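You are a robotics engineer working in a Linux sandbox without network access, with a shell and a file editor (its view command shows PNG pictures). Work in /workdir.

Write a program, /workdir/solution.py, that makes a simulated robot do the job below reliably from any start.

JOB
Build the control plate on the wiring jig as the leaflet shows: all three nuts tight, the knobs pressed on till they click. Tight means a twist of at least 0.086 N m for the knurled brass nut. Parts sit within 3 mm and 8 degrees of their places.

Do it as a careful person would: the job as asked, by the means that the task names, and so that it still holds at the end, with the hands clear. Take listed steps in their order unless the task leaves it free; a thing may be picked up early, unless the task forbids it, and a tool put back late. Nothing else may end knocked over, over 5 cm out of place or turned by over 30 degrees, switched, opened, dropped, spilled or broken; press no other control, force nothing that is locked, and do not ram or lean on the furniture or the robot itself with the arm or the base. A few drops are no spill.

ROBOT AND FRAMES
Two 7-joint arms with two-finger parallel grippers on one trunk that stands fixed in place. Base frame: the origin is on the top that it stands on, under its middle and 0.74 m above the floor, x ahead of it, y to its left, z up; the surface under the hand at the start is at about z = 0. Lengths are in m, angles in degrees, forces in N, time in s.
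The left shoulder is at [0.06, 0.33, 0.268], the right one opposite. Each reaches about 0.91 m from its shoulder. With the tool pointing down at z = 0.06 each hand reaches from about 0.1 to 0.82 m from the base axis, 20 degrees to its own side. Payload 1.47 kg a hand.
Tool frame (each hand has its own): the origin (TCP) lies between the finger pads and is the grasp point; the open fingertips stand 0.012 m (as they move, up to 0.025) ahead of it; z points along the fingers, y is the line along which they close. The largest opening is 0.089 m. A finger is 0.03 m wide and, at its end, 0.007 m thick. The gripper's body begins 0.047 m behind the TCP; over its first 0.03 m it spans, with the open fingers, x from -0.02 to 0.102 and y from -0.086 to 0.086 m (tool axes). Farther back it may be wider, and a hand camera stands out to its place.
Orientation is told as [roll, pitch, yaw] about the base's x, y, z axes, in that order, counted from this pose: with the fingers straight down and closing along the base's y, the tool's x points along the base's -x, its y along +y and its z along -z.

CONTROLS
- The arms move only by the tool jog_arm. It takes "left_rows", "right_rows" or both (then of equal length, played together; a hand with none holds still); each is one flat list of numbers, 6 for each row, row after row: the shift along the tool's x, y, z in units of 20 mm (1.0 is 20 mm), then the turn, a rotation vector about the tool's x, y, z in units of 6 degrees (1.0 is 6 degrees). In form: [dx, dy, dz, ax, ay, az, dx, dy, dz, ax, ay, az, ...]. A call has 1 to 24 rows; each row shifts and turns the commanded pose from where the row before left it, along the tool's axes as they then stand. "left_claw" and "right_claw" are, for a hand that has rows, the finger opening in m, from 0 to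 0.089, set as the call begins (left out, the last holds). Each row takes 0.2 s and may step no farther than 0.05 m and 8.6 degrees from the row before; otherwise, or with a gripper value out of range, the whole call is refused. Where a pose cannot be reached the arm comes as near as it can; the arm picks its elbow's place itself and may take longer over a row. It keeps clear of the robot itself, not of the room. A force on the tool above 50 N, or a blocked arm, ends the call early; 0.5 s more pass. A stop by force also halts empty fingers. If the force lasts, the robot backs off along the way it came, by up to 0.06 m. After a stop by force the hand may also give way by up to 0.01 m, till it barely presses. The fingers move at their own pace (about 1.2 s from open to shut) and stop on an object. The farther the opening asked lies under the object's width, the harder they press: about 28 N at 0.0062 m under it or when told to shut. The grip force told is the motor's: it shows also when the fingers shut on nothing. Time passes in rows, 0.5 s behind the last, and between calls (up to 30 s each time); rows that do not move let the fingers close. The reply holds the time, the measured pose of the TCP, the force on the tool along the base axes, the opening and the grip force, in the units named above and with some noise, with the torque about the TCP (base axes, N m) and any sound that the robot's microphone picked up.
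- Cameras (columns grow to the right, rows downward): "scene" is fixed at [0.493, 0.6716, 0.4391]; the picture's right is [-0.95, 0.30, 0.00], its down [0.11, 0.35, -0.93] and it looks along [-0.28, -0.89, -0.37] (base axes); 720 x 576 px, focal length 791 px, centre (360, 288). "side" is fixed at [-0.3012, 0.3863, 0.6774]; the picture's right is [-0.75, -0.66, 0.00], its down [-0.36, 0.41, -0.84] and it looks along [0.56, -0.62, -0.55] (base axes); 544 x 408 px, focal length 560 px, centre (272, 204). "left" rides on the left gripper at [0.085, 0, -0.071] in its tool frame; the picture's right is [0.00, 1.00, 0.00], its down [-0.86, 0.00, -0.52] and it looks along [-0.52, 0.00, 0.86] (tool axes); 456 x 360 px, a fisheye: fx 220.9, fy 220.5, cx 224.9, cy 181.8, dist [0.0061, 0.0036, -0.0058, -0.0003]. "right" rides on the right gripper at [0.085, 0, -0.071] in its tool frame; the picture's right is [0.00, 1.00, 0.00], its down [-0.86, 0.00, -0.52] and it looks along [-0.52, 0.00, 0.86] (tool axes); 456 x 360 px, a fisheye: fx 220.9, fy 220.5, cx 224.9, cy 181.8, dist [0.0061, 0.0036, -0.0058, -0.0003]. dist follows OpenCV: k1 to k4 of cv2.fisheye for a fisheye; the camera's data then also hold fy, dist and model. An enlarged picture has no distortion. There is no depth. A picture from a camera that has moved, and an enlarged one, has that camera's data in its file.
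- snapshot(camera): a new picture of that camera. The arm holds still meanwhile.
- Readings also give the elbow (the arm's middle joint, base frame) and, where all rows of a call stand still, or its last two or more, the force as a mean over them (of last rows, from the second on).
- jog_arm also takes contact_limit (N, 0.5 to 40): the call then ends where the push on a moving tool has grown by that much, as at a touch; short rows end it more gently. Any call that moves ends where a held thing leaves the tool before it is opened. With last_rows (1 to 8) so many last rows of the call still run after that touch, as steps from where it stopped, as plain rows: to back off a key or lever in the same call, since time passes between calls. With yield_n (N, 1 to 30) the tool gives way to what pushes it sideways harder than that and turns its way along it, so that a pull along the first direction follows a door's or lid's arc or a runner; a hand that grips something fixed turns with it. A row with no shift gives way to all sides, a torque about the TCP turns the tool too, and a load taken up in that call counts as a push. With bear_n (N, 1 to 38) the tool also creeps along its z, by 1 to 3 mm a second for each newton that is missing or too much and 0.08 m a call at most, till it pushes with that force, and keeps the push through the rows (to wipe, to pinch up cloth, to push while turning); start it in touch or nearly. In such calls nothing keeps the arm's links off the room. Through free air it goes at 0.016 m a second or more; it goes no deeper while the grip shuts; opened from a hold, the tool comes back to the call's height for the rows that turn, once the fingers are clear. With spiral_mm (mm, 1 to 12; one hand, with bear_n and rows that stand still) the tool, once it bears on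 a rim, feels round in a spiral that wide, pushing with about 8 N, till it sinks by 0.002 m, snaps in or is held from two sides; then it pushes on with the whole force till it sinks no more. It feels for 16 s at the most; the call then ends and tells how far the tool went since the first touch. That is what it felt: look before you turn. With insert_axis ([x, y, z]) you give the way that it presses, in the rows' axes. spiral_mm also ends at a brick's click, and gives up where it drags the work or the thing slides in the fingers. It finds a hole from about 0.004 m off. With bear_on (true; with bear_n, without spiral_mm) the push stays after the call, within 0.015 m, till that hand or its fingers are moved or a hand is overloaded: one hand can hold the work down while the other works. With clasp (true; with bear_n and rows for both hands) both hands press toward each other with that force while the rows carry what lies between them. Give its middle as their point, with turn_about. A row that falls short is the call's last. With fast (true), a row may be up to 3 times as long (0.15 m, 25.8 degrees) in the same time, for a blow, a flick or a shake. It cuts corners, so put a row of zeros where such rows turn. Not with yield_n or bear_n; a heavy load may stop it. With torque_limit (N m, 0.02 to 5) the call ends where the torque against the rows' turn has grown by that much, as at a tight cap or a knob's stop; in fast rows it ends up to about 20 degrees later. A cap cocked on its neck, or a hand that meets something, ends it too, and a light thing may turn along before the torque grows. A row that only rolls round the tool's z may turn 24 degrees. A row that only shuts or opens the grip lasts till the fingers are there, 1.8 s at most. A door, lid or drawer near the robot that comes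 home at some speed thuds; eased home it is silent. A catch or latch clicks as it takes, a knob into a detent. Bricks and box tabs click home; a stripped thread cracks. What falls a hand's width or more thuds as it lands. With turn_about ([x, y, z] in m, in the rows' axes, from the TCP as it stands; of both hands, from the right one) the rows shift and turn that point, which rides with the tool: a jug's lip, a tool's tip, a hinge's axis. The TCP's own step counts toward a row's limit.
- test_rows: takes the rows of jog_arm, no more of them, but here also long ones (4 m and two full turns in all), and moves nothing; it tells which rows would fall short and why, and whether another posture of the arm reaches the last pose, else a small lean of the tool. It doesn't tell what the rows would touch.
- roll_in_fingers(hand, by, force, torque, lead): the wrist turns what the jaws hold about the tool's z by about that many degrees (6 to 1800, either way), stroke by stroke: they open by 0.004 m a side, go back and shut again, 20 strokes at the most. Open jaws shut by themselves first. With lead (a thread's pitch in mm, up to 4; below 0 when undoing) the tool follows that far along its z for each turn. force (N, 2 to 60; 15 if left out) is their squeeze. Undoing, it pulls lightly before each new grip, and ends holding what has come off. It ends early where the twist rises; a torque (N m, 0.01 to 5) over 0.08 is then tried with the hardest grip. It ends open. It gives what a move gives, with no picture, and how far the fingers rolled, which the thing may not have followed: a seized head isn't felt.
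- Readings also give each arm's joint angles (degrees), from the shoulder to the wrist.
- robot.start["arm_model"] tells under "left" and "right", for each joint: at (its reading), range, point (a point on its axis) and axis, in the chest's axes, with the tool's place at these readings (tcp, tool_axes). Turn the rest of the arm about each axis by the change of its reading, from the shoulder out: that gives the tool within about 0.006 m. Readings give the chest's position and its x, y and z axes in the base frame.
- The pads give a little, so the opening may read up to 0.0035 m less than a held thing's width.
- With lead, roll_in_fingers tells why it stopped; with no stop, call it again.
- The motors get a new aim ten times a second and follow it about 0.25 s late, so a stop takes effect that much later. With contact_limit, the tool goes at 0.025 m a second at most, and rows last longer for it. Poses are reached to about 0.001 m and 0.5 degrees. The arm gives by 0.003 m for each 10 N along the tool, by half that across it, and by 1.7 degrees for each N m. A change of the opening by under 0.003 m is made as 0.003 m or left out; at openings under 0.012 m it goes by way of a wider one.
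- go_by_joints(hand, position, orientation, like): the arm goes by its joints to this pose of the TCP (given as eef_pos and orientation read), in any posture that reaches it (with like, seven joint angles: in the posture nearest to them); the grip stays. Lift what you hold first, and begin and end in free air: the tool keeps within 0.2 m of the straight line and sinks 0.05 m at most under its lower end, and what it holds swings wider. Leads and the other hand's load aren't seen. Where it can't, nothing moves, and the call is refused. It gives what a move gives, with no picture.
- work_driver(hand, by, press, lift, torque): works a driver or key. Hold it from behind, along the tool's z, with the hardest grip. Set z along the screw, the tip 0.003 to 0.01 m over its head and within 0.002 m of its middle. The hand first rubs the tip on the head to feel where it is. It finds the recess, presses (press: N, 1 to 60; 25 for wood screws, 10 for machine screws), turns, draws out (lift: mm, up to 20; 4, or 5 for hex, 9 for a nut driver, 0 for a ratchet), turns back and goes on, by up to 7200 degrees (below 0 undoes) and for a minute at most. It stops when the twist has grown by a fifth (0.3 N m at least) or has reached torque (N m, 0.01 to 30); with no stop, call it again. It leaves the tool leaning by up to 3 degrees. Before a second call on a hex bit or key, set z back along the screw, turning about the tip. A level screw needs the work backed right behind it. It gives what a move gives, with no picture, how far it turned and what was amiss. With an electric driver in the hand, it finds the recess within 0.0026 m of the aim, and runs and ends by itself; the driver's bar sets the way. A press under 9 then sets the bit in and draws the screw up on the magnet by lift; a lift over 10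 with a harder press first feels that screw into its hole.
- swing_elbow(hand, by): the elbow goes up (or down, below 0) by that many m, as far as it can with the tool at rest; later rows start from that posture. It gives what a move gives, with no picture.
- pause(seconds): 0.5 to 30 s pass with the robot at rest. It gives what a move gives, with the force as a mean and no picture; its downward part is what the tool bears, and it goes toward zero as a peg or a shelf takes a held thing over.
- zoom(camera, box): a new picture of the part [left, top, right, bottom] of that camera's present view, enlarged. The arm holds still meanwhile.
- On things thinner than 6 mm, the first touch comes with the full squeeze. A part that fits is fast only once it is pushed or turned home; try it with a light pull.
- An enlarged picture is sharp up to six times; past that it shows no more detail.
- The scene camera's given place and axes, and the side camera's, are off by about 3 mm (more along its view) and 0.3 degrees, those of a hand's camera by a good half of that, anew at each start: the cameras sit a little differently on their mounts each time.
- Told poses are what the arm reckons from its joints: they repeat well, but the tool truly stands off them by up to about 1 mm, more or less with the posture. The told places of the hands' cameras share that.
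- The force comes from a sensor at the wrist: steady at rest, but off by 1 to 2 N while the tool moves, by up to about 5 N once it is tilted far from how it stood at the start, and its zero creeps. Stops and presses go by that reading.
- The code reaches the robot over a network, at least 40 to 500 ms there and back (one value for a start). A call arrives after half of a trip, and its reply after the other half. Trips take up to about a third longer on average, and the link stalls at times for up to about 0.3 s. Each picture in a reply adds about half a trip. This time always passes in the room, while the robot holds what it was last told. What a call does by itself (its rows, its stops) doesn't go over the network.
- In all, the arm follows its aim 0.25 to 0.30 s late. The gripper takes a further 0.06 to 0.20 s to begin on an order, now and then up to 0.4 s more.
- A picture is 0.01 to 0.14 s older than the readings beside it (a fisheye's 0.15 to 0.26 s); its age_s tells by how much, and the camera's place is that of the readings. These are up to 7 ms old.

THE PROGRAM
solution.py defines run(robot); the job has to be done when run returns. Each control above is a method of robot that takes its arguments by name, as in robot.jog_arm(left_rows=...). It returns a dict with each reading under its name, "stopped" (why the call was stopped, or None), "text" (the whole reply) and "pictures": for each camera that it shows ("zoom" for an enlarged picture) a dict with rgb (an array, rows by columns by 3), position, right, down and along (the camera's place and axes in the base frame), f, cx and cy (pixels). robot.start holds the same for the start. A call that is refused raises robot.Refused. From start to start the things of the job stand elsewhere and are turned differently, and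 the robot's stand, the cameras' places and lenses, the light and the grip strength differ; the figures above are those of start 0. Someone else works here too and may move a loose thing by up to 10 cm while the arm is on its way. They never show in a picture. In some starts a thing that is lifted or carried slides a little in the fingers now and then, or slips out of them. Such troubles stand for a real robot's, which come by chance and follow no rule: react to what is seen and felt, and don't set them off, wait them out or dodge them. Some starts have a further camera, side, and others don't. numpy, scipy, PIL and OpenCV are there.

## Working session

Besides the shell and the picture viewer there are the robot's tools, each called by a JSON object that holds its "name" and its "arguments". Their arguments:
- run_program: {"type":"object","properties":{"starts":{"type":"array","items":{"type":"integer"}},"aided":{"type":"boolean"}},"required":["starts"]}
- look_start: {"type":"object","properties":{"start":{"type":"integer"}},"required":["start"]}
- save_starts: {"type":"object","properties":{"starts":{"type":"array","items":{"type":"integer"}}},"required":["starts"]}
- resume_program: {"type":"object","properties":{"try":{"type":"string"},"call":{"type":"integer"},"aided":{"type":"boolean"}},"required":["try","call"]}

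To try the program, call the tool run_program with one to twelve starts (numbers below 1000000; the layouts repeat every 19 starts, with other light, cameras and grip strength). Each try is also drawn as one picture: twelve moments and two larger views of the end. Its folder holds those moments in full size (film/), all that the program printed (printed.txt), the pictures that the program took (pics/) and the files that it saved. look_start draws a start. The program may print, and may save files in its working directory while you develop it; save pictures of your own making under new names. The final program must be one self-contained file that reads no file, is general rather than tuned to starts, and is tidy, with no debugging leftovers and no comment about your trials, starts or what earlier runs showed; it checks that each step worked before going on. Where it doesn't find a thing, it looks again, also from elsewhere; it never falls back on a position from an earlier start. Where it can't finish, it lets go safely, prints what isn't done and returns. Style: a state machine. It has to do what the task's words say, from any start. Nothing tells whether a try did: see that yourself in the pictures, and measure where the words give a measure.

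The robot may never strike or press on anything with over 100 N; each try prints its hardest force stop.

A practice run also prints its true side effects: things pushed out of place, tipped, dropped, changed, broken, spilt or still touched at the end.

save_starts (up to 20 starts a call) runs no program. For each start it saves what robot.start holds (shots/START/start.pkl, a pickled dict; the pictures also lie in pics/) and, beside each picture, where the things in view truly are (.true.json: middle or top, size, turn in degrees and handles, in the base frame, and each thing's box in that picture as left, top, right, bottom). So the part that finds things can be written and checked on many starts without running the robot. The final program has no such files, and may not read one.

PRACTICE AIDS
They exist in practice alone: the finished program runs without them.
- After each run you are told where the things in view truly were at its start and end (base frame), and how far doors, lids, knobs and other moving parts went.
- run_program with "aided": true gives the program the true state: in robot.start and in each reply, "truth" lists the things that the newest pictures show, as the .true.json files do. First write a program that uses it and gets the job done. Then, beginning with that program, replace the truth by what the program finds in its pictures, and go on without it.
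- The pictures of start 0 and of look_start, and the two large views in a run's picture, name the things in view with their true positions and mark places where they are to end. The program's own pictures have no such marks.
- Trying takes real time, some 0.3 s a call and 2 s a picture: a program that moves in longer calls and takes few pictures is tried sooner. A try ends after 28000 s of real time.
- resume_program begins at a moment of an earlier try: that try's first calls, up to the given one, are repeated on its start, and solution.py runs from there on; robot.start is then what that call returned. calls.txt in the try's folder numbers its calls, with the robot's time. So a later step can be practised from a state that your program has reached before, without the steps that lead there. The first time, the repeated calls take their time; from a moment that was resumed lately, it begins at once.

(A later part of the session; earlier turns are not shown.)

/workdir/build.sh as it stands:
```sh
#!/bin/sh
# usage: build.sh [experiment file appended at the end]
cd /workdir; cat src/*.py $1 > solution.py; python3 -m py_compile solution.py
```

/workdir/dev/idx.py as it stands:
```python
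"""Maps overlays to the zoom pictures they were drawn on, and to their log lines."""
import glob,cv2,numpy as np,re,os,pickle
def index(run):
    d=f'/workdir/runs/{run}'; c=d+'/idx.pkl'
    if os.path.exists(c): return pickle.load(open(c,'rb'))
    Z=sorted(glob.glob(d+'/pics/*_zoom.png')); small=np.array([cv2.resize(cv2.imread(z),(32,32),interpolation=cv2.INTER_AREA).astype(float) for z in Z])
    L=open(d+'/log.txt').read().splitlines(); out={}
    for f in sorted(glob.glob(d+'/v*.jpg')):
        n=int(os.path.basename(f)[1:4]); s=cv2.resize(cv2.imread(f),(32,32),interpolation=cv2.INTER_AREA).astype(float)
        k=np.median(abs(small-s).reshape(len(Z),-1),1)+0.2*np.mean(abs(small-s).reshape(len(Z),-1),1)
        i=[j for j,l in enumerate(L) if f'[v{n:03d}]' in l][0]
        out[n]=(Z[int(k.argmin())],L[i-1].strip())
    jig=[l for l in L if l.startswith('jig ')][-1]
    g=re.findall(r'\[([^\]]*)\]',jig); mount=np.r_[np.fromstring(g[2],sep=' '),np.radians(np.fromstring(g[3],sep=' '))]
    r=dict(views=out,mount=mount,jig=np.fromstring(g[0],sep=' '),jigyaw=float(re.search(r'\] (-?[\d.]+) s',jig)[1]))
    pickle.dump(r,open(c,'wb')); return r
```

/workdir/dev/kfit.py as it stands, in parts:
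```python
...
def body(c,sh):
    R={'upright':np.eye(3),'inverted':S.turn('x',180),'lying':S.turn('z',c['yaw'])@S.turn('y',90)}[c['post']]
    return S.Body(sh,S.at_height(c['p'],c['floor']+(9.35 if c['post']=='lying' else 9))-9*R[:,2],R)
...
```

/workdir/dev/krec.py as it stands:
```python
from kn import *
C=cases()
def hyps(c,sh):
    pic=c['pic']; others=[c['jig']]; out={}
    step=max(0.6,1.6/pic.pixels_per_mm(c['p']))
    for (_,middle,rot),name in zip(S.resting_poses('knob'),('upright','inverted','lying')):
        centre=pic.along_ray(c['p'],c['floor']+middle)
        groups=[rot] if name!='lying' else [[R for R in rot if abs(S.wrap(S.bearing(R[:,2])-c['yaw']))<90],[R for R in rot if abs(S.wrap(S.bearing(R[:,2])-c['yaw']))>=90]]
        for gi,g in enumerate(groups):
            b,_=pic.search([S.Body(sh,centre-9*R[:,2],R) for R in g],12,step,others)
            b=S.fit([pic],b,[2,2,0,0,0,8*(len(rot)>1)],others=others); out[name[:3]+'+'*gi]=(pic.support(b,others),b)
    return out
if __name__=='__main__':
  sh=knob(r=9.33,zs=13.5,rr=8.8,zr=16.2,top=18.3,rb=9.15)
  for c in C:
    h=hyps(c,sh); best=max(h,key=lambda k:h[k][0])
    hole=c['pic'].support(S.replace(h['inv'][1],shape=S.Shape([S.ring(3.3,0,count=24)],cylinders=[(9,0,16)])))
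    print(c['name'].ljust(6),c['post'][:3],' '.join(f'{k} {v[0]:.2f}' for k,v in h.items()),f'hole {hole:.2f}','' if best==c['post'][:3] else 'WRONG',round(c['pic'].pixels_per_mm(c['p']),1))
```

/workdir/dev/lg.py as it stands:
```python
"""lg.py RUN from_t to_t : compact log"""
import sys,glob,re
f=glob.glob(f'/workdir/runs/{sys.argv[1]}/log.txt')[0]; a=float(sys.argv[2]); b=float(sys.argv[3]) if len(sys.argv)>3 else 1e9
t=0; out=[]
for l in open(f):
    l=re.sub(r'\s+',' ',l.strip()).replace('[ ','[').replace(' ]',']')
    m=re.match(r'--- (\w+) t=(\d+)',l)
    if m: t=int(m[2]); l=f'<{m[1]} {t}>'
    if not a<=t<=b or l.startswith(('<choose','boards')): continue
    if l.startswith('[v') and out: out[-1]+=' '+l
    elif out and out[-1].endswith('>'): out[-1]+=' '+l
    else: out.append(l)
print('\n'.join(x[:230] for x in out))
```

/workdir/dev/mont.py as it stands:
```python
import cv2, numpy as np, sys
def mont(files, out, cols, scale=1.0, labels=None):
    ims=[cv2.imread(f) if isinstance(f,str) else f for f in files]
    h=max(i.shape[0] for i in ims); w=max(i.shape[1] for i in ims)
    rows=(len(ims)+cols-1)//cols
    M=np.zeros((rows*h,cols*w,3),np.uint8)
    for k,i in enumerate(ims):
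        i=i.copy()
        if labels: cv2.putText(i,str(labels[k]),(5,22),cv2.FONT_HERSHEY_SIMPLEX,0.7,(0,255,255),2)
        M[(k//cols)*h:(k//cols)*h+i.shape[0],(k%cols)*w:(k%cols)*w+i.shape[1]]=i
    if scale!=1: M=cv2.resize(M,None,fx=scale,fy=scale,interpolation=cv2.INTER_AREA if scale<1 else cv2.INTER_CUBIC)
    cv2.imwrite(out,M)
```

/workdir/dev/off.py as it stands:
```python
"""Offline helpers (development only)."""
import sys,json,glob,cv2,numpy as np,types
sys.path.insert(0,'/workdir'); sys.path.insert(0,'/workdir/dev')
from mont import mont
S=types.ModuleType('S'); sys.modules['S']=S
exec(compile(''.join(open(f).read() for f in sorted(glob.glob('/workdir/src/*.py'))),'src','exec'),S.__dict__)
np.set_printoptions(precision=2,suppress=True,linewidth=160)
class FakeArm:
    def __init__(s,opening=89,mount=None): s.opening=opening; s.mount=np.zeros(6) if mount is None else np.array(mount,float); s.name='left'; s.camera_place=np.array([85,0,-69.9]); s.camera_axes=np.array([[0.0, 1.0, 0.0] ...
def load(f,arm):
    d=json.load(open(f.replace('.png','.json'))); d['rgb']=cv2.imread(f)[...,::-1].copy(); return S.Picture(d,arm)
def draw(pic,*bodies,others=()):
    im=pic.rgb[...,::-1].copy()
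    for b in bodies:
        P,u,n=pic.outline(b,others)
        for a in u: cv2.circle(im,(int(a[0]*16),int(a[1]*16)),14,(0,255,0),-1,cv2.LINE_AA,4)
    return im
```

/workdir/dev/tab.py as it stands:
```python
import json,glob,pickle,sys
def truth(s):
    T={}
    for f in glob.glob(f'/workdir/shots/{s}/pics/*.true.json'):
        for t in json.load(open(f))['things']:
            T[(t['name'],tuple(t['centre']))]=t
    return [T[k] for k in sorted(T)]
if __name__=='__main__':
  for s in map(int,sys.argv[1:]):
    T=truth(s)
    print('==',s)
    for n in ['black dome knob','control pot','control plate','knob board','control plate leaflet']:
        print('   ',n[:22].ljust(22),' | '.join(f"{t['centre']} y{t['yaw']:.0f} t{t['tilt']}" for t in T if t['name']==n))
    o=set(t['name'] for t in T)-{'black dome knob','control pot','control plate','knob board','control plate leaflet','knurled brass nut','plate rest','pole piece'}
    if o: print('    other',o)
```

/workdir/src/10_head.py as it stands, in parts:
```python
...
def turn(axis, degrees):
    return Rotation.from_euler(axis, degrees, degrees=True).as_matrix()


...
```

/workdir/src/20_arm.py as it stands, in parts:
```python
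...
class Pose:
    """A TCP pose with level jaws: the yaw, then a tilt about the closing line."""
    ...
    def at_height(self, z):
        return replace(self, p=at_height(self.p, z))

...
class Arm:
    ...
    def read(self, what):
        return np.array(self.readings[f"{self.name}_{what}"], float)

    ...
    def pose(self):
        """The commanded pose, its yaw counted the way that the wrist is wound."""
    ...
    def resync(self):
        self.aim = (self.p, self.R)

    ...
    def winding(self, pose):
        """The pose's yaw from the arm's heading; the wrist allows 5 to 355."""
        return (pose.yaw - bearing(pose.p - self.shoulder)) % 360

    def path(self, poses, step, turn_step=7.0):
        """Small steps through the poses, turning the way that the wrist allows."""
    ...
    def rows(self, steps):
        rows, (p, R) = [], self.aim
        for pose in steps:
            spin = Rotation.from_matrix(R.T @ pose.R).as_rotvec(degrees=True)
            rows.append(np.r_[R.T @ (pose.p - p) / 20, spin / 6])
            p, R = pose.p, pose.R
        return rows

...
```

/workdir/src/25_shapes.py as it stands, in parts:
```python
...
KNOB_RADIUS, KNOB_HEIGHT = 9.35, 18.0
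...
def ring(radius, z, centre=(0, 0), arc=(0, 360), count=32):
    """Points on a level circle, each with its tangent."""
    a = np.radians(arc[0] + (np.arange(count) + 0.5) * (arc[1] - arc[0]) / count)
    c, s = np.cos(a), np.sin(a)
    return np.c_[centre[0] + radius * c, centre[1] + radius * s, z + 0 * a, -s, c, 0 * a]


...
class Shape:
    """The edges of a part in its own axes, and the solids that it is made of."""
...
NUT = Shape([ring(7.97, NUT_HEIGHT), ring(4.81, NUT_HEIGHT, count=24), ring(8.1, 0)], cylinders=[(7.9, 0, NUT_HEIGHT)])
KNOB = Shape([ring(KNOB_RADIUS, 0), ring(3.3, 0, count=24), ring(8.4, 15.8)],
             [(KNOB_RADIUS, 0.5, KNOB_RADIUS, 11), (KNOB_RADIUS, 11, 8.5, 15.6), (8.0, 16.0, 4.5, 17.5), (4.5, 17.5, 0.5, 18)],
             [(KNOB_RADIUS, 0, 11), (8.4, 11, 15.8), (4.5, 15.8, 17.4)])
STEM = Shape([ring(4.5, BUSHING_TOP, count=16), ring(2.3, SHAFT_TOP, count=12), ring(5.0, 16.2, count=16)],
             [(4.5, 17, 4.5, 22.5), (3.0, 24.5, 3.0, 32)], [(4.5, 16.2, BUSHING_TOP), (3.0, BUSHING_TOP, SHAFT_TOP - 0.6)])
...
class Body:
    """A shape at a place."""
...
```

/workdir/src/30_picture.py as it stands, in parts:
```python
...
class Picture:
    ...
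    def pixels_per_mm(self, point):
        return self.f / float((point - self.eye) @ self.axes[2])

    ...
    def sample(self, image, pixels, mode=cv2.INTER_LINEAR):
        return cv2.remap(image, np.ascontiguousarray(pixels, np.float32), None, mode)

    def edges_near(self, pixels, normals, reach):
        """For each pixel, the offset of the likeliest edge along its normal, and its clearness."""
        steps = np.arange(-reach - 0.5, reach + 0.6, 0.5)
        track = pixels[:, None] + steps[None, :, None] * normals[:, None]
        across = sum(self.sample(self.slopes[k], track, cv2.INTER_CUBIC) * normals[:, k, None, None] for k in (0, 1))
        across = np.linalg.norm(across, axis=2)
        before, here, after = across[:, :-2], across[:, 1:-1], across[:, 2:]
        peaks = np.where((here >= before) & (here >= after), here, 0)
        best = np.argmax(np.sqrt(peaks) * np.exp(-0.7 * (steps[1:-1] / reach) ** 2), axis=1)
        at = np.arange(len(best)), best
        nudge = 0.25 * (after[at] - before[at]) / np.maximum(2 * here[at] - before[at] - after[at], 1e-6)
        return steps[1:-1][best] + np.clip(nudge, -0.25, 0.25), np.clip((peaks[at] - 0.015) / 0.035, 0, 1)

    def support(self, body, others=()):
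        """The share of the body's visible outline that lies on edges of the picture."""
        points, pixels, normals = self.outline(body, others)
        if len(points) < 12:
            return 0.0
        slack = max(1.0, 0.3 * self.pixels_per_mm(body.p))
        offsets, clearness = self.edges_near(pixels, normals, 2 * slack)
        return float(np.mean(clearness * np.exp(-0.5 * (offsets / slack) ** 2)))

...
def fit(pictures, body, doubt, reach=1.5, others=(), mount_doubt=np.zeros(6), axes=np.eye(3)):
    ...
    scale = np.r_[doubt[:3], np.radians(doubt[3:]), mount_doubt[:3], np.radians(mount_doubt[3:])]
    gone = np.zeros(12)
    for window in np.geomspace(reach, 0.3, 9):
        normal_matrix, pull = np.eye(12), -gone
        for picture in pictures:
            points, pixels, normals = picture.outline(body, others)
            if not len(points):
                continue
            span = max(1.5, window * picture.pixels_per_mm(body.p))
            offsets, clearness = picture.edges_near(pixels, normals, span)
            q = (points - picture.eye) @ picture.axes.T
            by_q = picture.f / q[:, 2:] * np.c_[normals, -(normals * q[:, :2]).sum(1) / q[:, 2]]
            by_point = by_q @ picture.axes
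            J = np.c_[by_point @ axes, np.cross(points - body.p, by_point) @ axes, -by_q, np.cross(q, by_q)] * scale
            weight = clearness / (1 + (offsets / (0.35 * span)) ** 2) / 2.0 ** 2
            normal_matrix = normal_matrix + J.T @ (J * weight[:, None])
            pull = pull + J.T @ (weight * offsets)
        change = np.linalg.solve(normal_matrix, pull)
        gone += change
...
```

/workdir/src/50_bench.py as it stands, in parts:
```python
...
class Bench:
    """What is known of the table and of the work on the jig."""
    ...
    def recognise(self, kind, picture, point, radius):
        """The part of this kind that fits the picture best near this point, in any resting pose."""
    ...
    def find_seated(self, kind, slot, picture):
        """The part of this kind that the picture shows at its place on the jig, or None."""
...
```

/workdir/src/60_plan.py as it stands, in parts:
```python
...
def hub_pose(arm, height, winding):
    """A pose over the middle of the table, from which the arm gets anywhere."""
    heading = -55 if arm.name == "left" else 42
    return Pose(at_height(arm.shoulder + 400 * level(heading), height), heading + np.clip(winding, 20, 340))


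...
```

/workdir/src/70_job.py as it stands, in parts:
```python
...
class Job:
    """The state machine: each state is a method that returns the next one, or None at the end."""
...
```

```bash
cd /workdir; grep -h -E "knob top|pressed" runs/02[0-2]_start{0,1,5}/log.txt | cut -c1-120; grep -h -E "rolled" runs/02[0-2]_start*/log.txt | cut -c1-130 | sed 's/the twist rose.*/ROSE/' | head -70
```

```text
knob top 56.1 []
  pressed 15 55.7 [-3.1  4.4 15.1] []
  pressed 26 54.5 [-6.1  9.4 26.6] ['heard: snap']
knob top 55.9 []
  pressed 15 55.5 [-2.4  4.9 15.4] []
  pressed 26 54.5 [-2.8  8.5 25.3] ['heard: snap']
knob top 56.0 []
  pressed 15 54.6 [-3.   5.8 15.1] ['heard: snap']
knob top 56.0 []
  pressed 15 54.6 [-2.2  4.2 15.1] ['heard: snap']
knob top 55.7 []
  pressed 15 54.9 [-0.6  5.2 15. ] []
  pressed 26 54.4 [-2.2  8.2 25.5] []
  pressed 38 54.2 [-3.2 15.9 38.6] []
  pressed 38 54.2 [-3.2 16.3 38.7] []
knob top 54.4 ['heard: snap']
rolled 1140.0 at [-0.6  0.8 58.9] yaw -34 None
rolled 940.0 at [-1.5  0.2 56.7] yaw -74 None
rolled 91.0 at [-2.  -0.9 56.7] yaw 3 the twist at the wrist rose to the torque asked for
rolled 2.0 at [-2.  -1.  56.6] yaw -7 the twist at the wrist rose to the torque asked for
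rolled 1180.0 at [ 3.5  0.1 56.3] yaw -74 None
rolled 900.0 at [ 2.8  2.2 54.5] yaw -75 None
rolled 900.0 at [ 3.1  2.5 54.1] yaw -75 None
rolled 540.0 at [ 3.7  2.6 52.8] yaw 104 the grip shut on nothing
rolled 1180.0 at [ 0.   0.6 57.4] yaw -74 None
rolled 900.0 at [-1.6  1.8 55.9] yaw -74 None
rolled 90.0 at [-2.8 -0.  55.7] yaw -5 the twist at the wrist rose to the torque asked for
rolled 1.0 at [-2.7 -0.2 55.5] yaw -17 the twist at the wrist rose to the torque asked for
rolled 1180.0 at [-1.6  0.3 58.9] yaw -74 None
rolled 900.0 at [-3.1  0.2 57. ] yaw -74 None
rolled 63.0 at [-3.5 -0.8 56.8] yaw 23 the twist at the wrist rose to the torque asked for
rolled 1.0 at [-3.1 -0.6 56.5] yaw 18 the twist at the wrist rose to the torque asked for
rolled 1180.0 at [-2.3 -1.1 57.7] yaw -74 None
rolled 900.0 at [-2.3 -0.4 56.9] yaw -75 None
rolled 63.0 at [-2.9 -0.9 56.5] yaw 24 the twist at the wrist rose to the torque asked for
rolled 1.0 at [-3.5 -1.3 56.4] yaw 15 the twist at the wrist rose to the torque asked for
rolled 1180.0 at [-0.6 -1.  58.4] yaw -74 None
rolled 900.0 at [-1.  -0.6 58.3] yaw -74 None
rolled 84.0 at [-1.5 -0.5 57.8] yaw -4 the twist at the wrist rose to the torque asked for
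rolled 1.0 at [-1.6 -0.6 57.7] yaw -12 the twist at the wrist rose to the torque asked for
rolled 1180.0 at [-2.2 -1.9 57.3] yaw -74 None
rolled 900.0 at [-1.1 -0.9 55.7] yaw -75 None
rolled 84.0 at [-0.8 -1.1 55.3] yaw 4 the twist at the wrist rose to the torque asked for
rolled 1.0 at [-1.  -1.3 55.1] yaw -3 the twist at the wrist rose to the torque asked for
rolled 1180.0 at [-0.8 -0.4 57.7] yaw -74 None
rolled 900.0 at [-0.9 -0.3 55.7] yaw -75 None
rolled 84.0 at [-2.7 -0.5 55.6] yaw 1 the twist at the wrist rose to the torque asked for
rolled 1.0 at [-3.  -0.3 55.5] yaw -4 the twist at the wrist rose to the torque asked for
rolled 1180.0 at [-1.6 -1.9 58.1] yaw -80 None
rolled 900.0 at [-2.7 -1.3 55.5] yaw -80 None
rolled 189.0 at [-1.2 -1.1 55.8] yaw 70 the twist at the wrist rose to the torque asked for
rolled 2.0 at [-1.3 -1.2 55.7] yaw 59 the twist at the wrist rose to the torque asked for
rolled 1180.0 at [-2.8 -2.7 57.3] yaw -79 None
rolled 900.0 at [-1.8 -1.1 55.5] yaw -80 None
rolled 85.0 at [-0.8 -1.3 55. ] yaw 4 the twist at the wrist rose to the torque asked for
rolled 2.0 at [-0.9 -1.3 55.2] yaw -4 the twist at the wrist rose to the torque asked for
rolled 1180.0 at [-0.5 -0.9 58.6] yaw -79 None
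rolled 900.0 at [-0.8 -0.8 57.6] yaw -80 None
rolled 85.0 at [-1.7 -1.1 57.3] yaw -18 the twist at the wrist rose to the torque asked for
rolled 1.0 at [-1.2 -1.5 57.1] yaw -24 the twist at the wrist rose to the torque asked for
rolled 1180.0 at [ 0.2  1.4 58.5] yaw -82 None
rolled 900.0 at [-0.4  0.5 56.9] yaw -83 None
rolled 90.0 at [-0.8  0.7 56.4] yaw 4 the twist at the wrist rose to the torque asked for
rolled 1.0 at [-0.7  0.1 56.1] yaw -6 the twist at the wrist rose to the torque asked for
rolled 1180.0 at [-1.   0.6 58.9] yaw -82 None
rolled 900.0 at [-0.7  1.5 57.6] yaw -82 None
rolled 63.0 at [-0.5  0.4 57.3] yaw 10 the twist at the wrist rose to the torque asked for
rolled 1.0 at [ 0.6 -0.1 56.9] yaw 0 the twist at the wrist rose to the torque asked for
rolled 1180.0 at [ 0.2  1.2 57.9] yaw -82 None
rolled 900.0 at [-0.1  0.7 58.1] yaw -82 None
rolled 85.0 at [-0.1 -0.2 57.5] yaw -16 the twist at the wrist rose to the torque asked for
rolled 1.0 at [ 0.4 -0.7 57.3] yaw -23 the twist at the wrist rose to the torque asked for
rolled 1180.0 at [-1.3  0.  57.8] yaw -74 None
rolled 900.0 at [-2.2  0.8 57.6] yaw -74 None
rolled 84.0 at [-2.7  0.5 60.4] yaw 17 the grip shut on nothing
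rolled 11.0 at [-2.  -0.3 55.9] yaw 186 the twist at the wrist rose to the torque asked for
rolled 8.0 at [-2.6 -0.6 55.6] yaw 175 the twist at the wrist rose to the torque asked for
rolled 1180.0 at [-0.2 -1.5 56.8] yaw -74 None
rolled 900.0 at [-0.  -0.7 56.8] yaw -75 None
rolled 63.0 at [ 0.3 -0.3 56.3] yaw 16 the twist at the wrist rose to the torque asked for
rolled 1.0 at [ 1.3 -0.6 55.9] yaw 8 the twist at the wrist rose to the torque asked for
rolled 1180.0 at [ 0.4 -0.3 57.6] yaw -74 None
rolled 900.0 at [-0.4 -1.6 56.4] yaw -74 None
rolled 85.0 at [-1.2 -0.9 55.8] yaw 17 the twist at the wrist rose to the torque asked for
rolled 2.0 at [-1.3 -0.8 55.5] yaw 11 the twist at the wrist rose to the torque asked for
```

```bash
cd /workdir/dev; python3 - <<'EOF'
from tab import truth
for s in range(19):
    T=truth(s); o=[]
    for t in T:
        if t['name'] not in ('black dome knob','control pot','control plate','knurled brass nut','plate rest','pole piece','knob board'):
            o.append(f"{t['name'][:14]}{[round(1000*x) for x in t['centre'][:2]]} {[round(1000*x) for x in t['size']]} y{t['yaw']:.0f}")
    print(s,' | '.join(o)[:260])
print(truth(0)[0])
EOF
```

```text
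0 control plate [603, -174] [420, 193, 265] y-88
1 control plate [610, -45] [420, 193, 265] y-94
2 control plate [583, -59] [420, 193, 265] y-91
3 control plate [596, -51] [420, 193, 265] y-95
4 control plate [584, -88] [420, 193, 265] y-89
5 control plate [614, -169] [420, 193, 265] y-86
6 control plate [606, -95] [420, 193, 265] y-89
7 control plate [566, -220] [420, 193, 265] y-89
8 control plate [623, -58] [420, 193, 265] y-90
9 control plate [591, -99] [420, 193, 265] y-88
10 control plate [598, -19] [420, 193, 265] y-86
11 control plate [571, -58] [420, 193, 265] y-92
12 control plate [542, -22] [420, 193, 265] y-89
13 control plate [521, -80] [420, 193, 265] y-88
14 control plate [628, -61] [420, 193, 265] y-89
15 control plate [541, -38] [420, 193, 265] y-89
16 control plate [619, -70] [420, 193, 265] y-90
17 control plate [619, -70] [420, 193, 265] y-90
18 control plate [619, -70] [420, 193, 265] y-90
{'name': 'black dome knob', 'centre': [0.18, -0.089, 0.009], 'size': [0.019, 0.018, 0.018], 'yaw': 29.0, 'tilt': 0, 'foot_top_z': [0.0, 0.018], 'box': [177, -57, 195, -42]}
```

```bash
cd /workdir; cat dev/sv.py; grep -h "boards" runs/022_start*/log.txt | cut -c1-200 | sort | uniq | head -30
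```

```text
"""sv.py RUN:first_zoom_index ... : survey mosaics"""
import sys; sys.path.insert(0,'/workdir/dev')
from off import *
def survey(run,i,mount=None):
    F=sorted(glob.glob(glob.glob(f'/workdir/runs/{run}')[0]+'/pics/*_zoom.png'),key=lambda f:int(f.split('/')[-1].split('_')[0])); arm=FakeArm(0,mount)
    M=[m for m,_ in S.survey_poses(False)]
    return S.Survey(list(zip(M,[load(f,arm) for f in F[i:i+len(M)]])))
def mosaic(sv):
    whole=np.zeros(S.MAP_SIZE+(3,),np.float32)
    for p,w,logs,shown in sv.patches(0): whole[w][shown]=np.exp(logs[shown])-10
    return np.clip(255*(np.clip(whole[...,::-1],0,255)/255)**.75,0,255).astype(np.uint8)[::-1,::-1].copy()
if __name__=='__main__':
    ims=[mosaic(survey(a.split(':')[0],int(a.split(':')[1]))) for a in sys.argv[1:]]
    if len(ims)%2 and len(ims)>1: ims.append(ims[0]*0)
    im=np.vstack([np.hstack(ims[i:i+2]) for i in range(0,len(ims),2)]); k=.75 if len(ims)>1 else 1
    cv2.imwrite('view/m1.png',cv2.resize(im,None,fx=k,fy=k,interpolation=cv2.INTER_AREA))
  boards [([228.0, -276.0], [111.0, 149.0]), ([332.0, 294.0], [41.0, 168.0])] leaflets [([520.0, -38.0], -4, 221)]
  boards [([228.0, -276.0], [112.0, 148.0]), ([332.0, 294.0], [41.0, 168.0])] leaflets [([520.0, -37.0], -4, 222)]
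  boards [([228.0, -277.0], [110.0, 149.0]), ([332.0, 292.0], [43.0, 169.0])] leaflets [([520.0, -36.0], -4, 222)]
  boards [([232.0, -275.0], [148.0, 110.0]), ([333.0, 294.0], [40.0, 168.0])] leaflets [([514.0, -178.0], 2, 223)]
  boards [([271.0, -330.0], [149.0, 112.0]), ([282.0, 268.0], [169.0, 92.0])] leaflets [([450.0, -39.0], 1, 222), ([476.0, 280.0], 0, 46)]
  boards [([271.0, -330.0], [149.0, 113.0]), ([282.0, 269.0], [169.0, 90.0])] leaflets [([450.0, -40.0], 1, 222), ([477.0, 278.0], 0, 46)]
  boards [([271.0, -330.0], [149.0, 113.0]), ([282.0, 269.0], [90.0, 169.0])] leaflets [([450.0, -41.0], 1, 222), ([477.0, 279.0], 0, 46)]
  boards [([281.0, 294.0], [41.0, 170.0]), ([323.0, -302.0], [149.0, 111.0])] leaflets [([450.0, -21.0], 1, 222)]
  boards [([282.0, 294.0], [40.0, 169.0]), ([323.0, -301.0], [149.0, 112.0])] leaflets [([450.0, -22.0], 1, 222)]
  boards [([282.0, 294.0], [41.0, 169.0]), ([323.0, -301.0], [149.0, 111.0])] leaflets [([451.0, -21.0], 1, 222)]
  boards [([282.0, 294.0], [41.0, 169.0]), ([323.0, -302.0], [149.0, 111.0])] leaflets [([451.0, -21.0], 1, 222)]
  boards [([330.0, 221.0], [90.0, 169.0]), ([383.0, -402.0], [116.0, 150.0])] leaflets [([500.0, -103.0], 2, 223), ([526.0, 254.0], 0, 72)]
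  boards [([330.0, 222.0], [93.0, 169.0]), ([383.0, -402.0], [115.0, 149.0])] leaflets [([498.0, -102.0], 2, 223), ([526.0, 254.0], 0, 71)]
  boards [([330.0, 294.0], [40.0, 169.0]), ([370.0, -307.0], [148.0, 113.0])] leaflets [([523.0, -176.0], 4, 223)]
  boards [([331.0, 293.0], [168.0, 41.0]), ([370.0, -307.0], [148.0, 112.0])] leaflets [([524.0, -175.0], 4, 224)]
  boards [([331.0, 293.0], [168.0, 41.0]), ([371.0, -307.0], [148.0, 112.0])] leaflets [([524.0, -174.0], 4, 223)]
  boards [([331.0, 294.0], [39.0, 168.0]), ([370.0, -307.0], [148.0, 113.0])] leaflets [([524.0, -176.0], 4, 223)]
  boards [([331.0, 294.0], [40.0, 168.0]), ([370.0, -307.0], [148.0, 113.0])] leaflets [([523.0, -176.0], 4, 223)]
  boards [([331.0, 294.0], [40.0, 168.0]), ([370.0, -307.0], [148.0, 113.0])] leaflets [([524.0, -176.0], 4, 223)]
  boards [([331.0, 294.0], [41.0, 168.0]), ([370.0, -307.0], [148.0, 112.0])] leaflets [([524.0, -174.0], 4, 223)]
  boards [([331.0, 294.0], [41.0, 168.0]), ([370.0, -307.0], [148.0, 112.0])] leaflets [([524.0, -175.0], 4, 224)]
```

```bash
cd /workdir; awk '$2>245 && $2<281' runs/022_start9/calls.txt | awk '{printf "%s %s %s; ", $1,$2,$4}'; echo; cat exp/e4.py | head -30; grep -n "t=1[34][0-9][0-9]\|^move" runs/022_start0/log.txt | sed -n 1,30p | cut -c1-150
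```

```text
182 245.8 pause; 183 245.9 zoom; 184 249.1 test_rows; 185 249.3 test_rows; 186 249.5 test_rows; 187 249.7 test_rows; 188 249.9 test_rows; 189 250.1 test_rows; 190 250.3 test_rows; 191 250.6 test_rows; 192 250.8 test_rows; 193 251.0 test_rows; 194 251.2 test_rows; 195 251.4 test_rows; 196 251.6 test_rows; 197 251.9 test_rows; 198 252.1 test_rows; 199 252.3 test_rows; 200 252.5 test_rows; 201 252.7 test_rows; 202 252.9 test_rows; 203 253.1 test_rows; 204 253.3 test_rows; 205 253.6 test_rows; 206 253.8 test_rows; 207 254.0 test_rows; 208 254.2 test_rows; 209 257.4 jog_arm; 210 258.6 pause; 211 258.8 zoom; 212 259.6 test_rows; 213 259.8 test_rows; 214 260.0 test_rows; 215 263.7 jog_arm; 216 264.9 jog_arm; 217 266.1 pause; 218 266.3 zoom; 219 267.1 test_rows; 220 268.2 jog_arm; 221 270.8 jog_arm; 222 271.9 jog_arm; 223 273.0 jog_arm; 224 274.2 jog_arm; 225 275.5 jog_arm; 226 277.2 jog_arm; 227 279.0 jog_arm; 228 280.3 test_rows; 229 280.5 test_rows; 230 280.7 test_rows; 231 280.9 test_rows; 

def run(robot):
    np.set_printoptions(precision=2,suppress=True,linewidth=200)
    J=Job(robot); L=J.left; park(J.right); L.mount=np.r_[-0.41,-1.12,-3.37,np.radians([-0.09,-0.18,-0.12])]
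    def go(*poses,step=40,opening=None):
        rows=L.rows(poses,step,7.5)+[np.zeros(6)]; t=L.readings['clock']; stop=L.jog(rows,opening)
        print('go',len(rows),stop,'dt',round(L.readings['clock']-t,1),'err',L.p-poses[-1].p,np.degrees(Rotation.from_matrix(L.R.T@poses[-1].R).magnitude()).round(2),L.read('joint angles'),[l for l in L.readings['text'].split('\n') if not l.startswith(('left','right','chest','clock'))])
    def see(c):
        v=L.look_at(c+3*UP,26); b,_=v.search([Body(NUT,c)],6,.5); b1=fit([v],b,[2,2,0,0,0,0]); b2=fit([v],b1,[5,5,5,0,0,0]); print('   see',v.told_eye,b1.p,b2.p,round(v.support(b1),2),round(v.support(b2),2))
    go(Pose(np.array([305,-70,108.]),0),opening=26)
    for c,yaw in (((280.8,-249.5,21),0),((229.9,-250.2,21),0),((280.8,-249.5,21),90),((280.8,-249.5,21),180),((180,-250.2,21),0)):
        c=np.array(c); go(Pose(at_height(c,108),yaw),Pose(at_height(c,82.6),yaw)); see(c); see(c); r=L.call('pause',seconds=1); print('   pause',L.p-at_height(c,82.6)); see(c)
        go(Pose(at_height(c,108),yaw),Pose(np.array([305,-70,108.]),0))
    go(Pose(np.array([460,182,108.]),150)); go(Pose(np.array([229.9,-250.2,108.]),90),Pose(np.array([229.9,-250.2,82.6]),90)); L.call('pause',seconds=1); print(L.p)
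    print(sorted(robot.zoom(camera='left',box=[0,0,100,100]).keys()))
268:move stopped in row 3 (left hand): the arm was blocked; the commanded pose is now the measured one [476.  180.8  71.7] [476.  180.8  71.7] 0
276:move None [ 280.  -121.7  277.2] [ 278.9 -195.   276.2] 0
297:--- take t=1305
300:--- set_down t=1315
302:--- choose t=1328
303:--- approach t=1328
308:--- take t=1332
311:--- set_down t=1342
313:--- choose t=1348
314:--- approach t=1348
319:--- take t=1351
322:--- fit_knob t=1361
331:--- choose t=1376
332:--- press t=1376
338:--- choose t=1387
339:--- approach t=1387
350:--- take t=1403
353:--- set_down t=1417
355:--- choose t=1429
356:--- approach t=1429
361:--- take t=1434
364:--- set_down t=1447
366:--- choose t=1453
367:--- approach t=1453
372:--- take t=1456
375:--- set_down t=1470
377:--- choose t=1476
378:--- approach t=1476
383:--- take t=1478
386:--- set_down t=1492
```

```bash
cd /workdir; cat > exp/e5.py <<'EOF'

def run(robot):
    import time
    J=Job(robot); L=J.left
    def st(tag): print(tag,L.p,f'yaw {L.pose.yaw:.0f} tilt {L.pose.tilt:.0f} wind {L.winding(L.pose):.0f}',L.read('joint angles'),1000*L.read('elbow'))
    def test(tag,*poses):
        r=robot.test_rows(left_rows=np.ravel(L.rows(L.path(poses,400,60))).tolist()); print('  ',tag,r['text'][:330].replace('\n',' / '))
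    st('start'); print({k:[(j['range']) for j in v['joints']] if isinstance(v,dict) and 'joints' in v else v for k,v in robot.start.get('arm_model',{}).items() if k=='left'})
    h=L.pose
    test('up',h.at_height(108)); test('up2',h.at_height(178))
    test('hub',h.at_height(108),hub_pose(L,108,L.winding(h)))
    test('hub tilt',h.at_height(108),replace(hub_pose(L,108,L.winding(h)),tilt=12))
    test('out',h.at_height(108),Pose(np.array([180,-170,108.]),h.yaw,12),Pose(np.array([220,-50,108.]),h.yaw,12))
    test('out2',h.at_height(108),Pose(np.array([220,-50,108.]),h.yaw,12))
EOF
./build.sh exp/e5.py
```

```text
(no output)
```

{"name": "resume_program", "arguments": {"try": "022_start9", "call": 227}}

```text
start 9: the program crashed; ended at 279 s after 0 calls; force stops 0; side effects: cp pot is still touched; picture: runs/023_start9/film.png
truly, at the start (base frame, m): control pot middle [0.379, 0.071, 0.017], turned 33.0 degrees; control pot middle [0.038, -0.108, 0.017], turned -110.0 degrees; control pot middle [0.192, -0.279, 0.017], turned -154.0 degrees; control plate middle [0.392, -0.138, 0.015], turned -98.0 degrees; knurled brass nut middle [0.336, -0.373, 0.024], turned 86.0 degrees; black dome knob middle [0.419, -0.441, 0.023], turned 4.0 degrees; knurled brass nut middle [0.386, -0.377, 0.024], turned 86.0 degrees; black dome knob middle [0.326, -0.282, 0.009], turned -163.0 degrees; knurled brass nut middle [0.436, -0.38, 0.024], turned 86.0 degrees; black dome knob middle [0.238, -0.41, 0.009], turned -159.0 degrees; control plate leaflet middle [0.591, -0.099, 0.133], turned -88.0 degrees; plate rest middle [0.392, -0.138, 0.007], turned -98.0 degrees; knob board middle [0.384, -0.404, 0.013], turned -94.0 degrees; pole piece middle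 [0.394, 0.196, 0.021], turned -90.0 degrees; pole piece middle [0.362, 0.196, 0.021], turned -90.0 degrees; pole piece middle [0.33, 0.196, 0.021], turned -90.0 degrees
truly, at the end (base frame, m): control pot middle [0.299, -0.125, 0.03], turned -89.0 degrees; control pot middle [0.09, -0.168, 0.029], turned -107.0 degrees; control pot middle [0.3, -0.17, 0.03], turned -90.0 degrees; control plate middle [0.392, -0.138, 0.015], turned -98.0 degrees; knurled brass nut middle [0.336, -0.373, 0.024], turned 86.0 degrees; black dome knob middle [0.419, -0.441, 0.023], turned 4.0 degrees; knurled brass nut middle [0.386, -0.377, 0.024], turned 86.0 degrees; black dome knob middle [0.326, -0.282, 0.009], turned -163.0 degrees; knurled brass nut middle [0.436, -0.38, 0.024], turned 86.0 degrees; black dome knob middle [0.238, -0.41, 0.009], turned -159.0 degrees; plate rest middle [0.392, -0.138, 0.007], turned -98.0 degrees; knob board middle [0.384, -0.404, 0.013], turned -94.0 degrees; pole piece middle [0.266, 0.196, 0.021], turned -90.0 degrees; pole piece middle [0.298, 0.196, 0.021], turned -90.0 degrees; pole piece middle [0.33, 0.196, 0.021], turned -90.0 degrees
Traceback (most recent call last):
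  File "solution.py", line 1615, in run
    J=Job(robot); L=J.left
  File "solution.py", line 1207, in __init__
    self.left, self.right = Arm(robot, "left", readings), Arm(robot, "right", readings)
                            ~~~^^^^^^^^^^^^^^^^^^^^^^^^^
  File "solution.py", line 106, in __init__
    self.lens = robot.start["pictures"][name]
                ~~~~~~~~~~~~~~~~~~~~~~~^^^^^^
KeyError: 'left'
```

```bash
cd /workdir; cat > dev/shim.py <<'EOF'
"""Helpers for resumed experiments (development only)."""
import pickle
def job(G,robot,start):
    """A Job for a resumed try; the cameras' data come from the saved start."""
    first=pickle.load(open(f'/workdir/shots/{start%19}/start.pkl','rb')); now=dict(robot.start)
    robot.start=first; J=G['Job'](robot); robot.start=now
    J.left.readings.update(now); J.left.resync(); J.right.resync(); J.first=first
    return J
EOF
sed -i 's/J=Job(robot); L=J.left/import sys; sys.path.insert(0,"\/workdir\/dev"); import shim; J=shim.job(globals(),robot,9); L=J.left/; s/; print({k:.*$/; print(str(J.first["arm_model"]["left"])[:900])/' exp/e5.py; ./build.sh exp/e5.py
```

```text
(no output)
```

{"name": "resume_program", "arguments": {"try": "022_start9", "call": 227}}

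```text
start 9: the program ran to its end; ended at 280 s after 6 calls; force stops 0; side effects: cp pot is still touched; picture: runs/024_start9/film.png
truly, at the start (base frame, m): control pot middle [0.379, 0.071, 0.017], turned 33.0 degrees; control pot middle [0.038, -0.108, 0.017], turned -110.0 degrees; control pot middle [0.192, -0.279, 0.017], turned -154.0 degrees; control plate middle [0.392, -0.138, 0.015], turned -98.0 degrees; knurled brass nut middle [0.336, -0.373, 0.024], turned 86.0 degrees; black dome knob middle [0.419, -0.441, 0.023], turned 4.0 degrees; knurled brass nut middle [0.386, -0.377, 0.024], turned 86.0 degrees; black dome knob middle [0.326, -0.282, 0.009], turned -163.0 degrees; knurled brass nut middle [0.436, -0.38, 0.024], turned 86.0 degrees; black dome knob middle [0.238, -0.41, 0.009], turned -159.0 degrees; control plate leaflet middle [0.591, -0.099, 0.133], turned -88.0 degrees; plate rest middle [0.392, -0.138, 0.007], turned -98.0 degrees; knob board middle [0.384, -0.404, 0.013], turned -94.0 degrees; pole piece middle [0.394, 0.196, 0.021], turned -90.0 degrees; pole piece middle [0.362, 0.196, 0.021], turned -90.0 degrees; pole piece middle [0.33, 0.196, 0.021], turned -90.0 degrees
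truly, at the end (base frame, m): control pot middle [0.299, -0.125, 0.03], turned -89.0 degrees; control pot middle [0.09, -0.168, 0.029], turned -107.0 degrees; control pot middle [0.3, -0.17, 0.03], turned -90.0 degrees; control plate middle [0.392, -0.138, 0.015], turned -98.0 degrees; knurled brass nut middle [0.336, -0.373, 0.024], turned 86.0 degrees; black dome knob middle [0.419, -0.441, 0.023], turned 4.0 degrees; knurled brass nut middle [0.386, -0.377, 0.024], turned 86.0 degrees; black dome knob middle [0.326, -0.282, 0.009], turned -163.0 degrees; knurled brass nut middle [0.436, -0.38, 0.024], turned 86.0 degrees; black dome knob middle [0.238, -0.41, 0.009], turned -159.0 degrees; plate rest middle [0.392, -0.138, 0.007], turned -98.0 degrees; knob board middle [0.384, -0.404, 0.013], turned -94.0 degrees; pole piece middle [0.298, 0.196, 0.021], turned -90.0 degrees; pole piece middle [0.33, 0.196, 0.021], turned -90.0 degrees
start [  92.4 -173.1   55.7] yaw 60 tilt 12 wind 146 [ 92.2  17.6  -6.8 129.3  21.2  24.7 -53.1] [ 61.  192.  532.1]
{'at': [44.96, 5.54, 5.19, 97.78, -0.5, 76.71, -129.76], 'range': [[-175.0, 175.0], [-116.0, 118.0], [-175.0, 175.0], [-3.0, 181.0], [-175.0, 175.0], [-95.0, 178.0], [-175.0, 175.0]], 'point': [[0.06, 0.33, 0.0], [0.06, 0.33, 0.0], [0.08, 0.31, 0.2917], [0.1135, 0.2699, 0.2866], [0.3386, 0.0004, 0.2832], [0.3386, 0.0004, 0.2832], [0.3871, -0.0581, 0.1862]], 'axis': [[0.0, 0.0, -1.0], [0.7067, 0.7076, 0.0], [-0.0683, 0.0682, -0.9953], [0.7674, 0.6411, -0.0087], [-0.6223, 0.7482, 0.2301], [0.7688, 0.6396, -0.0003], [0.0003, 0.0001, 1.0]], 'slides': [False, False, False, False, False, False, False], 'tcp': [0.3871, -0.0581, 0.0364], 'tool_axes': [[-1.0, 0.0001, 0.0003], [0.0001, 1.0, -0.0001], [-0.0003, -0.0001, -1.0]]}
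   up every row is in reach
   up2 left hand would fall short: row 1 (row 1: the arm would meet the other arm; short by 0.07 m and 0.0 degrees; no clear posture reaches the last pose from here)
   hub left hand would fall short: row 2 (row 2: the arm would meet the other arm; short by 0.261 m and 33.0 degrees; another posture of the arm reaches the last pose)
   hub tilt left hand would fall short: row 2 (row 2: the arm would meet the other arm; short by 0.261 m and 31.0 degrees; another posture of the arm reaches the last pose)
   out left hand would fall short: row 2, 3 (row 2: the arm would meet the other arm; short by 0.086 m and 0.0 degrees; another posture of the arm reaches the last pose)
   out2 every row is in reach
```

```bash
cd /workdir; python3 dev/lg.py 022_start12 0 100 | head -16 | cut -c1-170;  python3 dev/lg.py 022_start12 780 1000 | grep -v "^nut\|^pot" | head -24 | cut -c1-170; grep "seated? plate" runs/022_start12/log.txt | tail -1; ls runs/022_start12/film
```

```text
<prepare 0> <survey 7> <calibrate 40> jig [255.2 -68.8 22.] 180.0 s0.94 [0.88, 0.84, 0.86, 0.84, 0.88, 0.84] [-0.1 2.4 2.] [-0. 0. 0.]
<take_stock 69> plate upright [345.8 -90.1 15.2] yaw -2 floor 14.1 s0.94
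knob upright [186.4 -330. 9.] yaw 0 floor 0.0 s0.71
knob lying [271.6 -245.2 9.4] yaw -171 floor 0.0 s0.73
knob lying [307.2 -67.7 9.4] yaw -74 floor 0.0 s0.59
pot upright [386.5 99.4 18.6] yaw 128 floor 0.0 s0.71
pot upright [128.4 -122.2 18.6] yaw -126 floor 0.0 s0.72
pot upright [324.6 95.7 18.6] yaw -82 floor 0.0 s0.71
nut upright [264.8 -304.1 17.] yaw 0 floor 14.0 s0.91
nut upright [355.2 -256.8 17.] yaw 0 floor 14.0 s0.97
nut upright [310. -280.4 17.] yaw 0 floor 14.0 s0.93
<approach 69> grasp left pot [324.6 95.7 38.9] yaw 105 tilt 0 open 19.0 cost 0.1
look pot upright [324.7 96.5 18.6] moved [0.2 0.8 0.] yaw -83 floor 0.0 s0.84 [v001]
grasp left pot [324.7 96.5 38.9] yaw 105 tilt 0 open 19.0 cost 0.1
<take 77> at grasp off [0.4 -0.4 0.2]
width 8.8
<straighten 798> seated? plate 0 off [-2.6 -0.4 0.] lean 0.4 yaw 1.0 s0.67 [v025]
seated? plate 0 off [0.3 0.2 0.] lean 0.0 yaw 0.0 s0.62 [v026]
<approach 824> grasp left knob [314.9 -65.5 30.3] yaw 16 tilt 0 open 24.2 cost 19.3
look knob lying [306.2 -67.7 9.3] moved [-1. -0. -0.] yaw -155 floor 0.0 s0.87 [v027]
TROUBLE in approach: there is no way to take the knob at [306. -68. 9.]
<recover 846> <survey 847> <take_stock 900> knob upright [186. -330.2 9.] yaw 0 floor 0.0 s0.74
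knob lying [271.6 -244.6 9.4] yaw -168 floor 0.0 s0.72
knob lying [307. -67.7 9.4] yaw -69 floor 0.0 s0.77
<approach 900> TROUBLE in approach: there is no way to take the knob at [307. -68. 9.]
<recover 919> <survey 920> <take_stock 974> knob upright [186.4 -330.1 9.] yaw 0 floor 0.0 s0.74
knob lying [271.4 -244.8 9.4] yaw -170 floor 0.0 s0.69
knob inverted [305.8 -66.3 9.] yaw 0 floor 0.0 s0.70
<approach 974> grasp left knob [309.8 -66.3 30.] yaw 0 tilt 0 open 28.7 cost 16.4
look knob lying [306.1 -67.4 9.3] moved [0.3 -1.1 0.3] yaw -155 floor 0.0 s0.89 [v028]
TROUBLE in approach: there is no way to take the knob at [306. -67. 9.]
<recover 1000>
seated? plate 0 off [0.3 0.2 0. ] lean 0.0 yaw 0.0 s0.62
00_0s.png
01_35s.png
02_72s.png
03_95s.png
04_134s.png
05_188s.png
06_361s.png
07_598s.png
08_891s.png
09_1046s.png
10_1229s.png
11_1385s.png
```

```bash
cd /workdir; python3 - <<'EOF'
import re
p='src/30_picture.py'; s=open(p).read()
old=s[s.index('    def edges_near'):s.index('        before, here, after')]
new='''    def edges_near(self, pixels, normals, reach, scale):
        """For each pixel, the offset of the likeliest edge along its normal, and its clearness.

        The slopes are averaged over a millimetre of the edge, which quiets the picture's grain.
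        """
        steps = np.arange(-reach - 0.5, reach + 0.6, 0.5)
        track = pixels[:, None] + steps[None, :, None] * normals[:, None]
        along = scale * normals[:, None, ::-1] * [1, -1]
        across = sum(self.sample(self.slopes[k], track + mm * along, cv2.INTER_CUBIC) * normals[:, k, None, None]
                     for k in (0, 1) for mm in (-0.6, -0.3, 0, 0.3, 0.6))
        across = np.linalg.norm(across, axis=2) / 5
'''
s=s.replace(old,new)
s=s.replace('''        slack = max(1.0, 0.3 * self.pixels_per_mm(body.p))
        offsets, clearness = self.edges_near(pixels, normals, 2 * slack)
''','''        scale = self.pixels_per_mm(body.p)
        slack = max(1.0, 0.3 * scale)
        offsets, clearness = self.edges_near(pixels, normals, 2 * slack, scale)
''')
s=s.replace('''            span = max(1.5, window * picture.pixels_per_mm(body.p))
            offsets, clearness = picture.edges_near(pixels, normals, span)
''','''            span = max(1.5, window * picture.pixels_per_mm(body.p))
            offsets, clearness = picture.edges_near(pixels, normals, span, picture.pixels_per_mm(body.p))
''')
open(p,'w').write(s)
p='src/25_shapes.py'; s=open(p).read()
old=s[s.index('KNOB = Shape('):s.index('STEM = Shape(')]
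new='''KNOB = Shape([ring(9.15, 0), ring(3.3, 0), ring(8.8, 16.2)],
             [(KNOB_RADIUS, 0.5, KNOB_RADIUS, 13.5), (8.5, 16.35, 5.5, 17.5), (5.5, 17.5, 0.5, 18.3)],
             [(KNOB_RADIUS, 0.3, 13.5), (8.8, 0, 16.2), (5.5, 16.2, 17.5)])
'''
s=s.replace(old,new); open(p,'w').write(s)
EOF
cd dev; sed -i 's/sh=knob(r=9.33.*/sh=S.KNOB/' krec.py; python3 krec.py > /tmp/k.txt; awk '{print $2,$4,$6,$8,$10,$12}' /tmp/k.txt | python3 -c "
import sys,numpy as np,collections
D=collections.defaultdict(list)
for l in sys.stdin: a=l.split(); D[a[0]].append(list(map(float,a[1:])))
np.set_printoptions(precision=2)
for k,v in D.items(): print(k,'min',np.min(v,0),'mean',np.mean(v,0),'max',np.max(v,0))
"; grep -c WRONG /tmp/k.txt; grep "15:14" /tmp/k.txt
```

```text
upr min [0.73 0.49 0.41 0.43 0.07] mean [0.85 0.55 0.54 0.52 0.25] max [0.94 0.75 0.63 0.63 0.71]
lyi min [0.36 0.24 0.82 0.58 0.01] mean [0.43 0.36 0.89 0.66 0.19] max [0.56 0.5  0.94 0.72 0.35]
inv min [0.62 0.94 0.49 0.51 0.98] mean [0.62 0.94 0.49 0.51 0.98] max [0.62 0.94 0.49 0.51 0.98]
0
15:14  upr upr 0.82 inv 0.75 lyi 0.59 lyi+ 0.55 hole 0.49  7.1
```

```bash
cd /workdir/dev; cat > replay.py <<'EOF'
from idx import *
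from off import *
import collections
S.log=lambda *a:LOG.append(a[0]); S.show=lambda *a,**k:None; LOG=[]
D=collections.defaultdict(list)
for run in sys.argv[1:]:
    r=index(run); B=S.Bench(); B.jig=S.Body(S.JIG,r['jig'],S.turn('z',r['jigyaw']))
    for n,(z,l) in r['views'].items():
        m=re.match(r'seated\? (\w+) (-?\d)',l)
        if m:
            pic=load(z,FakeArm({'plate':60,'pot':18,'nut':25,'knob':0 }[m[1]],r['mount'])); B.find_seated(m[1],int(m[2]),pic)
            old=float(l.split(' s')[-1]); D['seat '+m[1]].append((old,float(LOG[-1].split(' s')[-1])))
        m=re.match(r'look (pot|nut) \w+ \[([^\]]*)\].*floor ([\d.]+)',l)
        if m:
            pic=load(z,FakeArm(26,r['mount'])); B.floors=lambda *a:[float(m[3])]; t=B.recognise(m[1],pic,np.fromstring(m[2],sep=' '),12)
            D['look '+m[1]].append((float(l.split(' s')[-1]),round(t.score,2)))
for k,v in D.items(): print(k,' '.join(f'{int(100*a)}>{int(100*b)}' for a,b in sorted(v)))
EOF
time python3 replay.py 022_start0 022_start1 022_start5 022_start15
```

```text
look pot 2>13 79>74 79>76 79>78 79>79 80>79 80>80 80>80 81>81 82>81 82>83 83>71 83>82 83>83 84>83 85>84 85>86 88>87
seat pot 33>32 40>32 76>74 80>79 80>84 82>80 82>81 83>81 83>81 83>82 83>82 83>83 83>84 83>84 84>83 84>83 85>83 85>85 86>84 86>85 86>86
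seat plate 62>61 66>66 67>66 67>67 67>67 67>68 68>67 68>68 69>68 69>69 71>70 72>71 72>72 77>77 78>77 78>78 78>79 79>79 79>79 79>80 80>80 80>80
look nut 88>88 89>89 90>91 91>93 92>92 92>94 92>94 93>91 93>93 94>94 94>95 94>95 94>96 95>91 95>94 95>97 96>96 96>97 97>96
seat nut 34>34 37>33 38>35 42>31 46>55 87>87 89>90 89>91 90>86 90>86 91>92 91>92 92>91 93>93 93>94 94>93 94>95 95>98 96>94 96>99 97>99 101>102
seat knob 26>22 26>26 27>24 28>25 28>28 30>26 32>28 34>37 40>45 41>42 44>40 44>44 45>41 47>39 51>82 53>85 54>83 55>86 56>90 57>83 57>85 59>86 61>82 64>90 65>87 66>92 66>92 67>88 67>91 69>84 69>89 69>91 69>93 70>88 70>89 71>91
real	0m15.975s
user	0m15.306s
sys	0m0.773s
```

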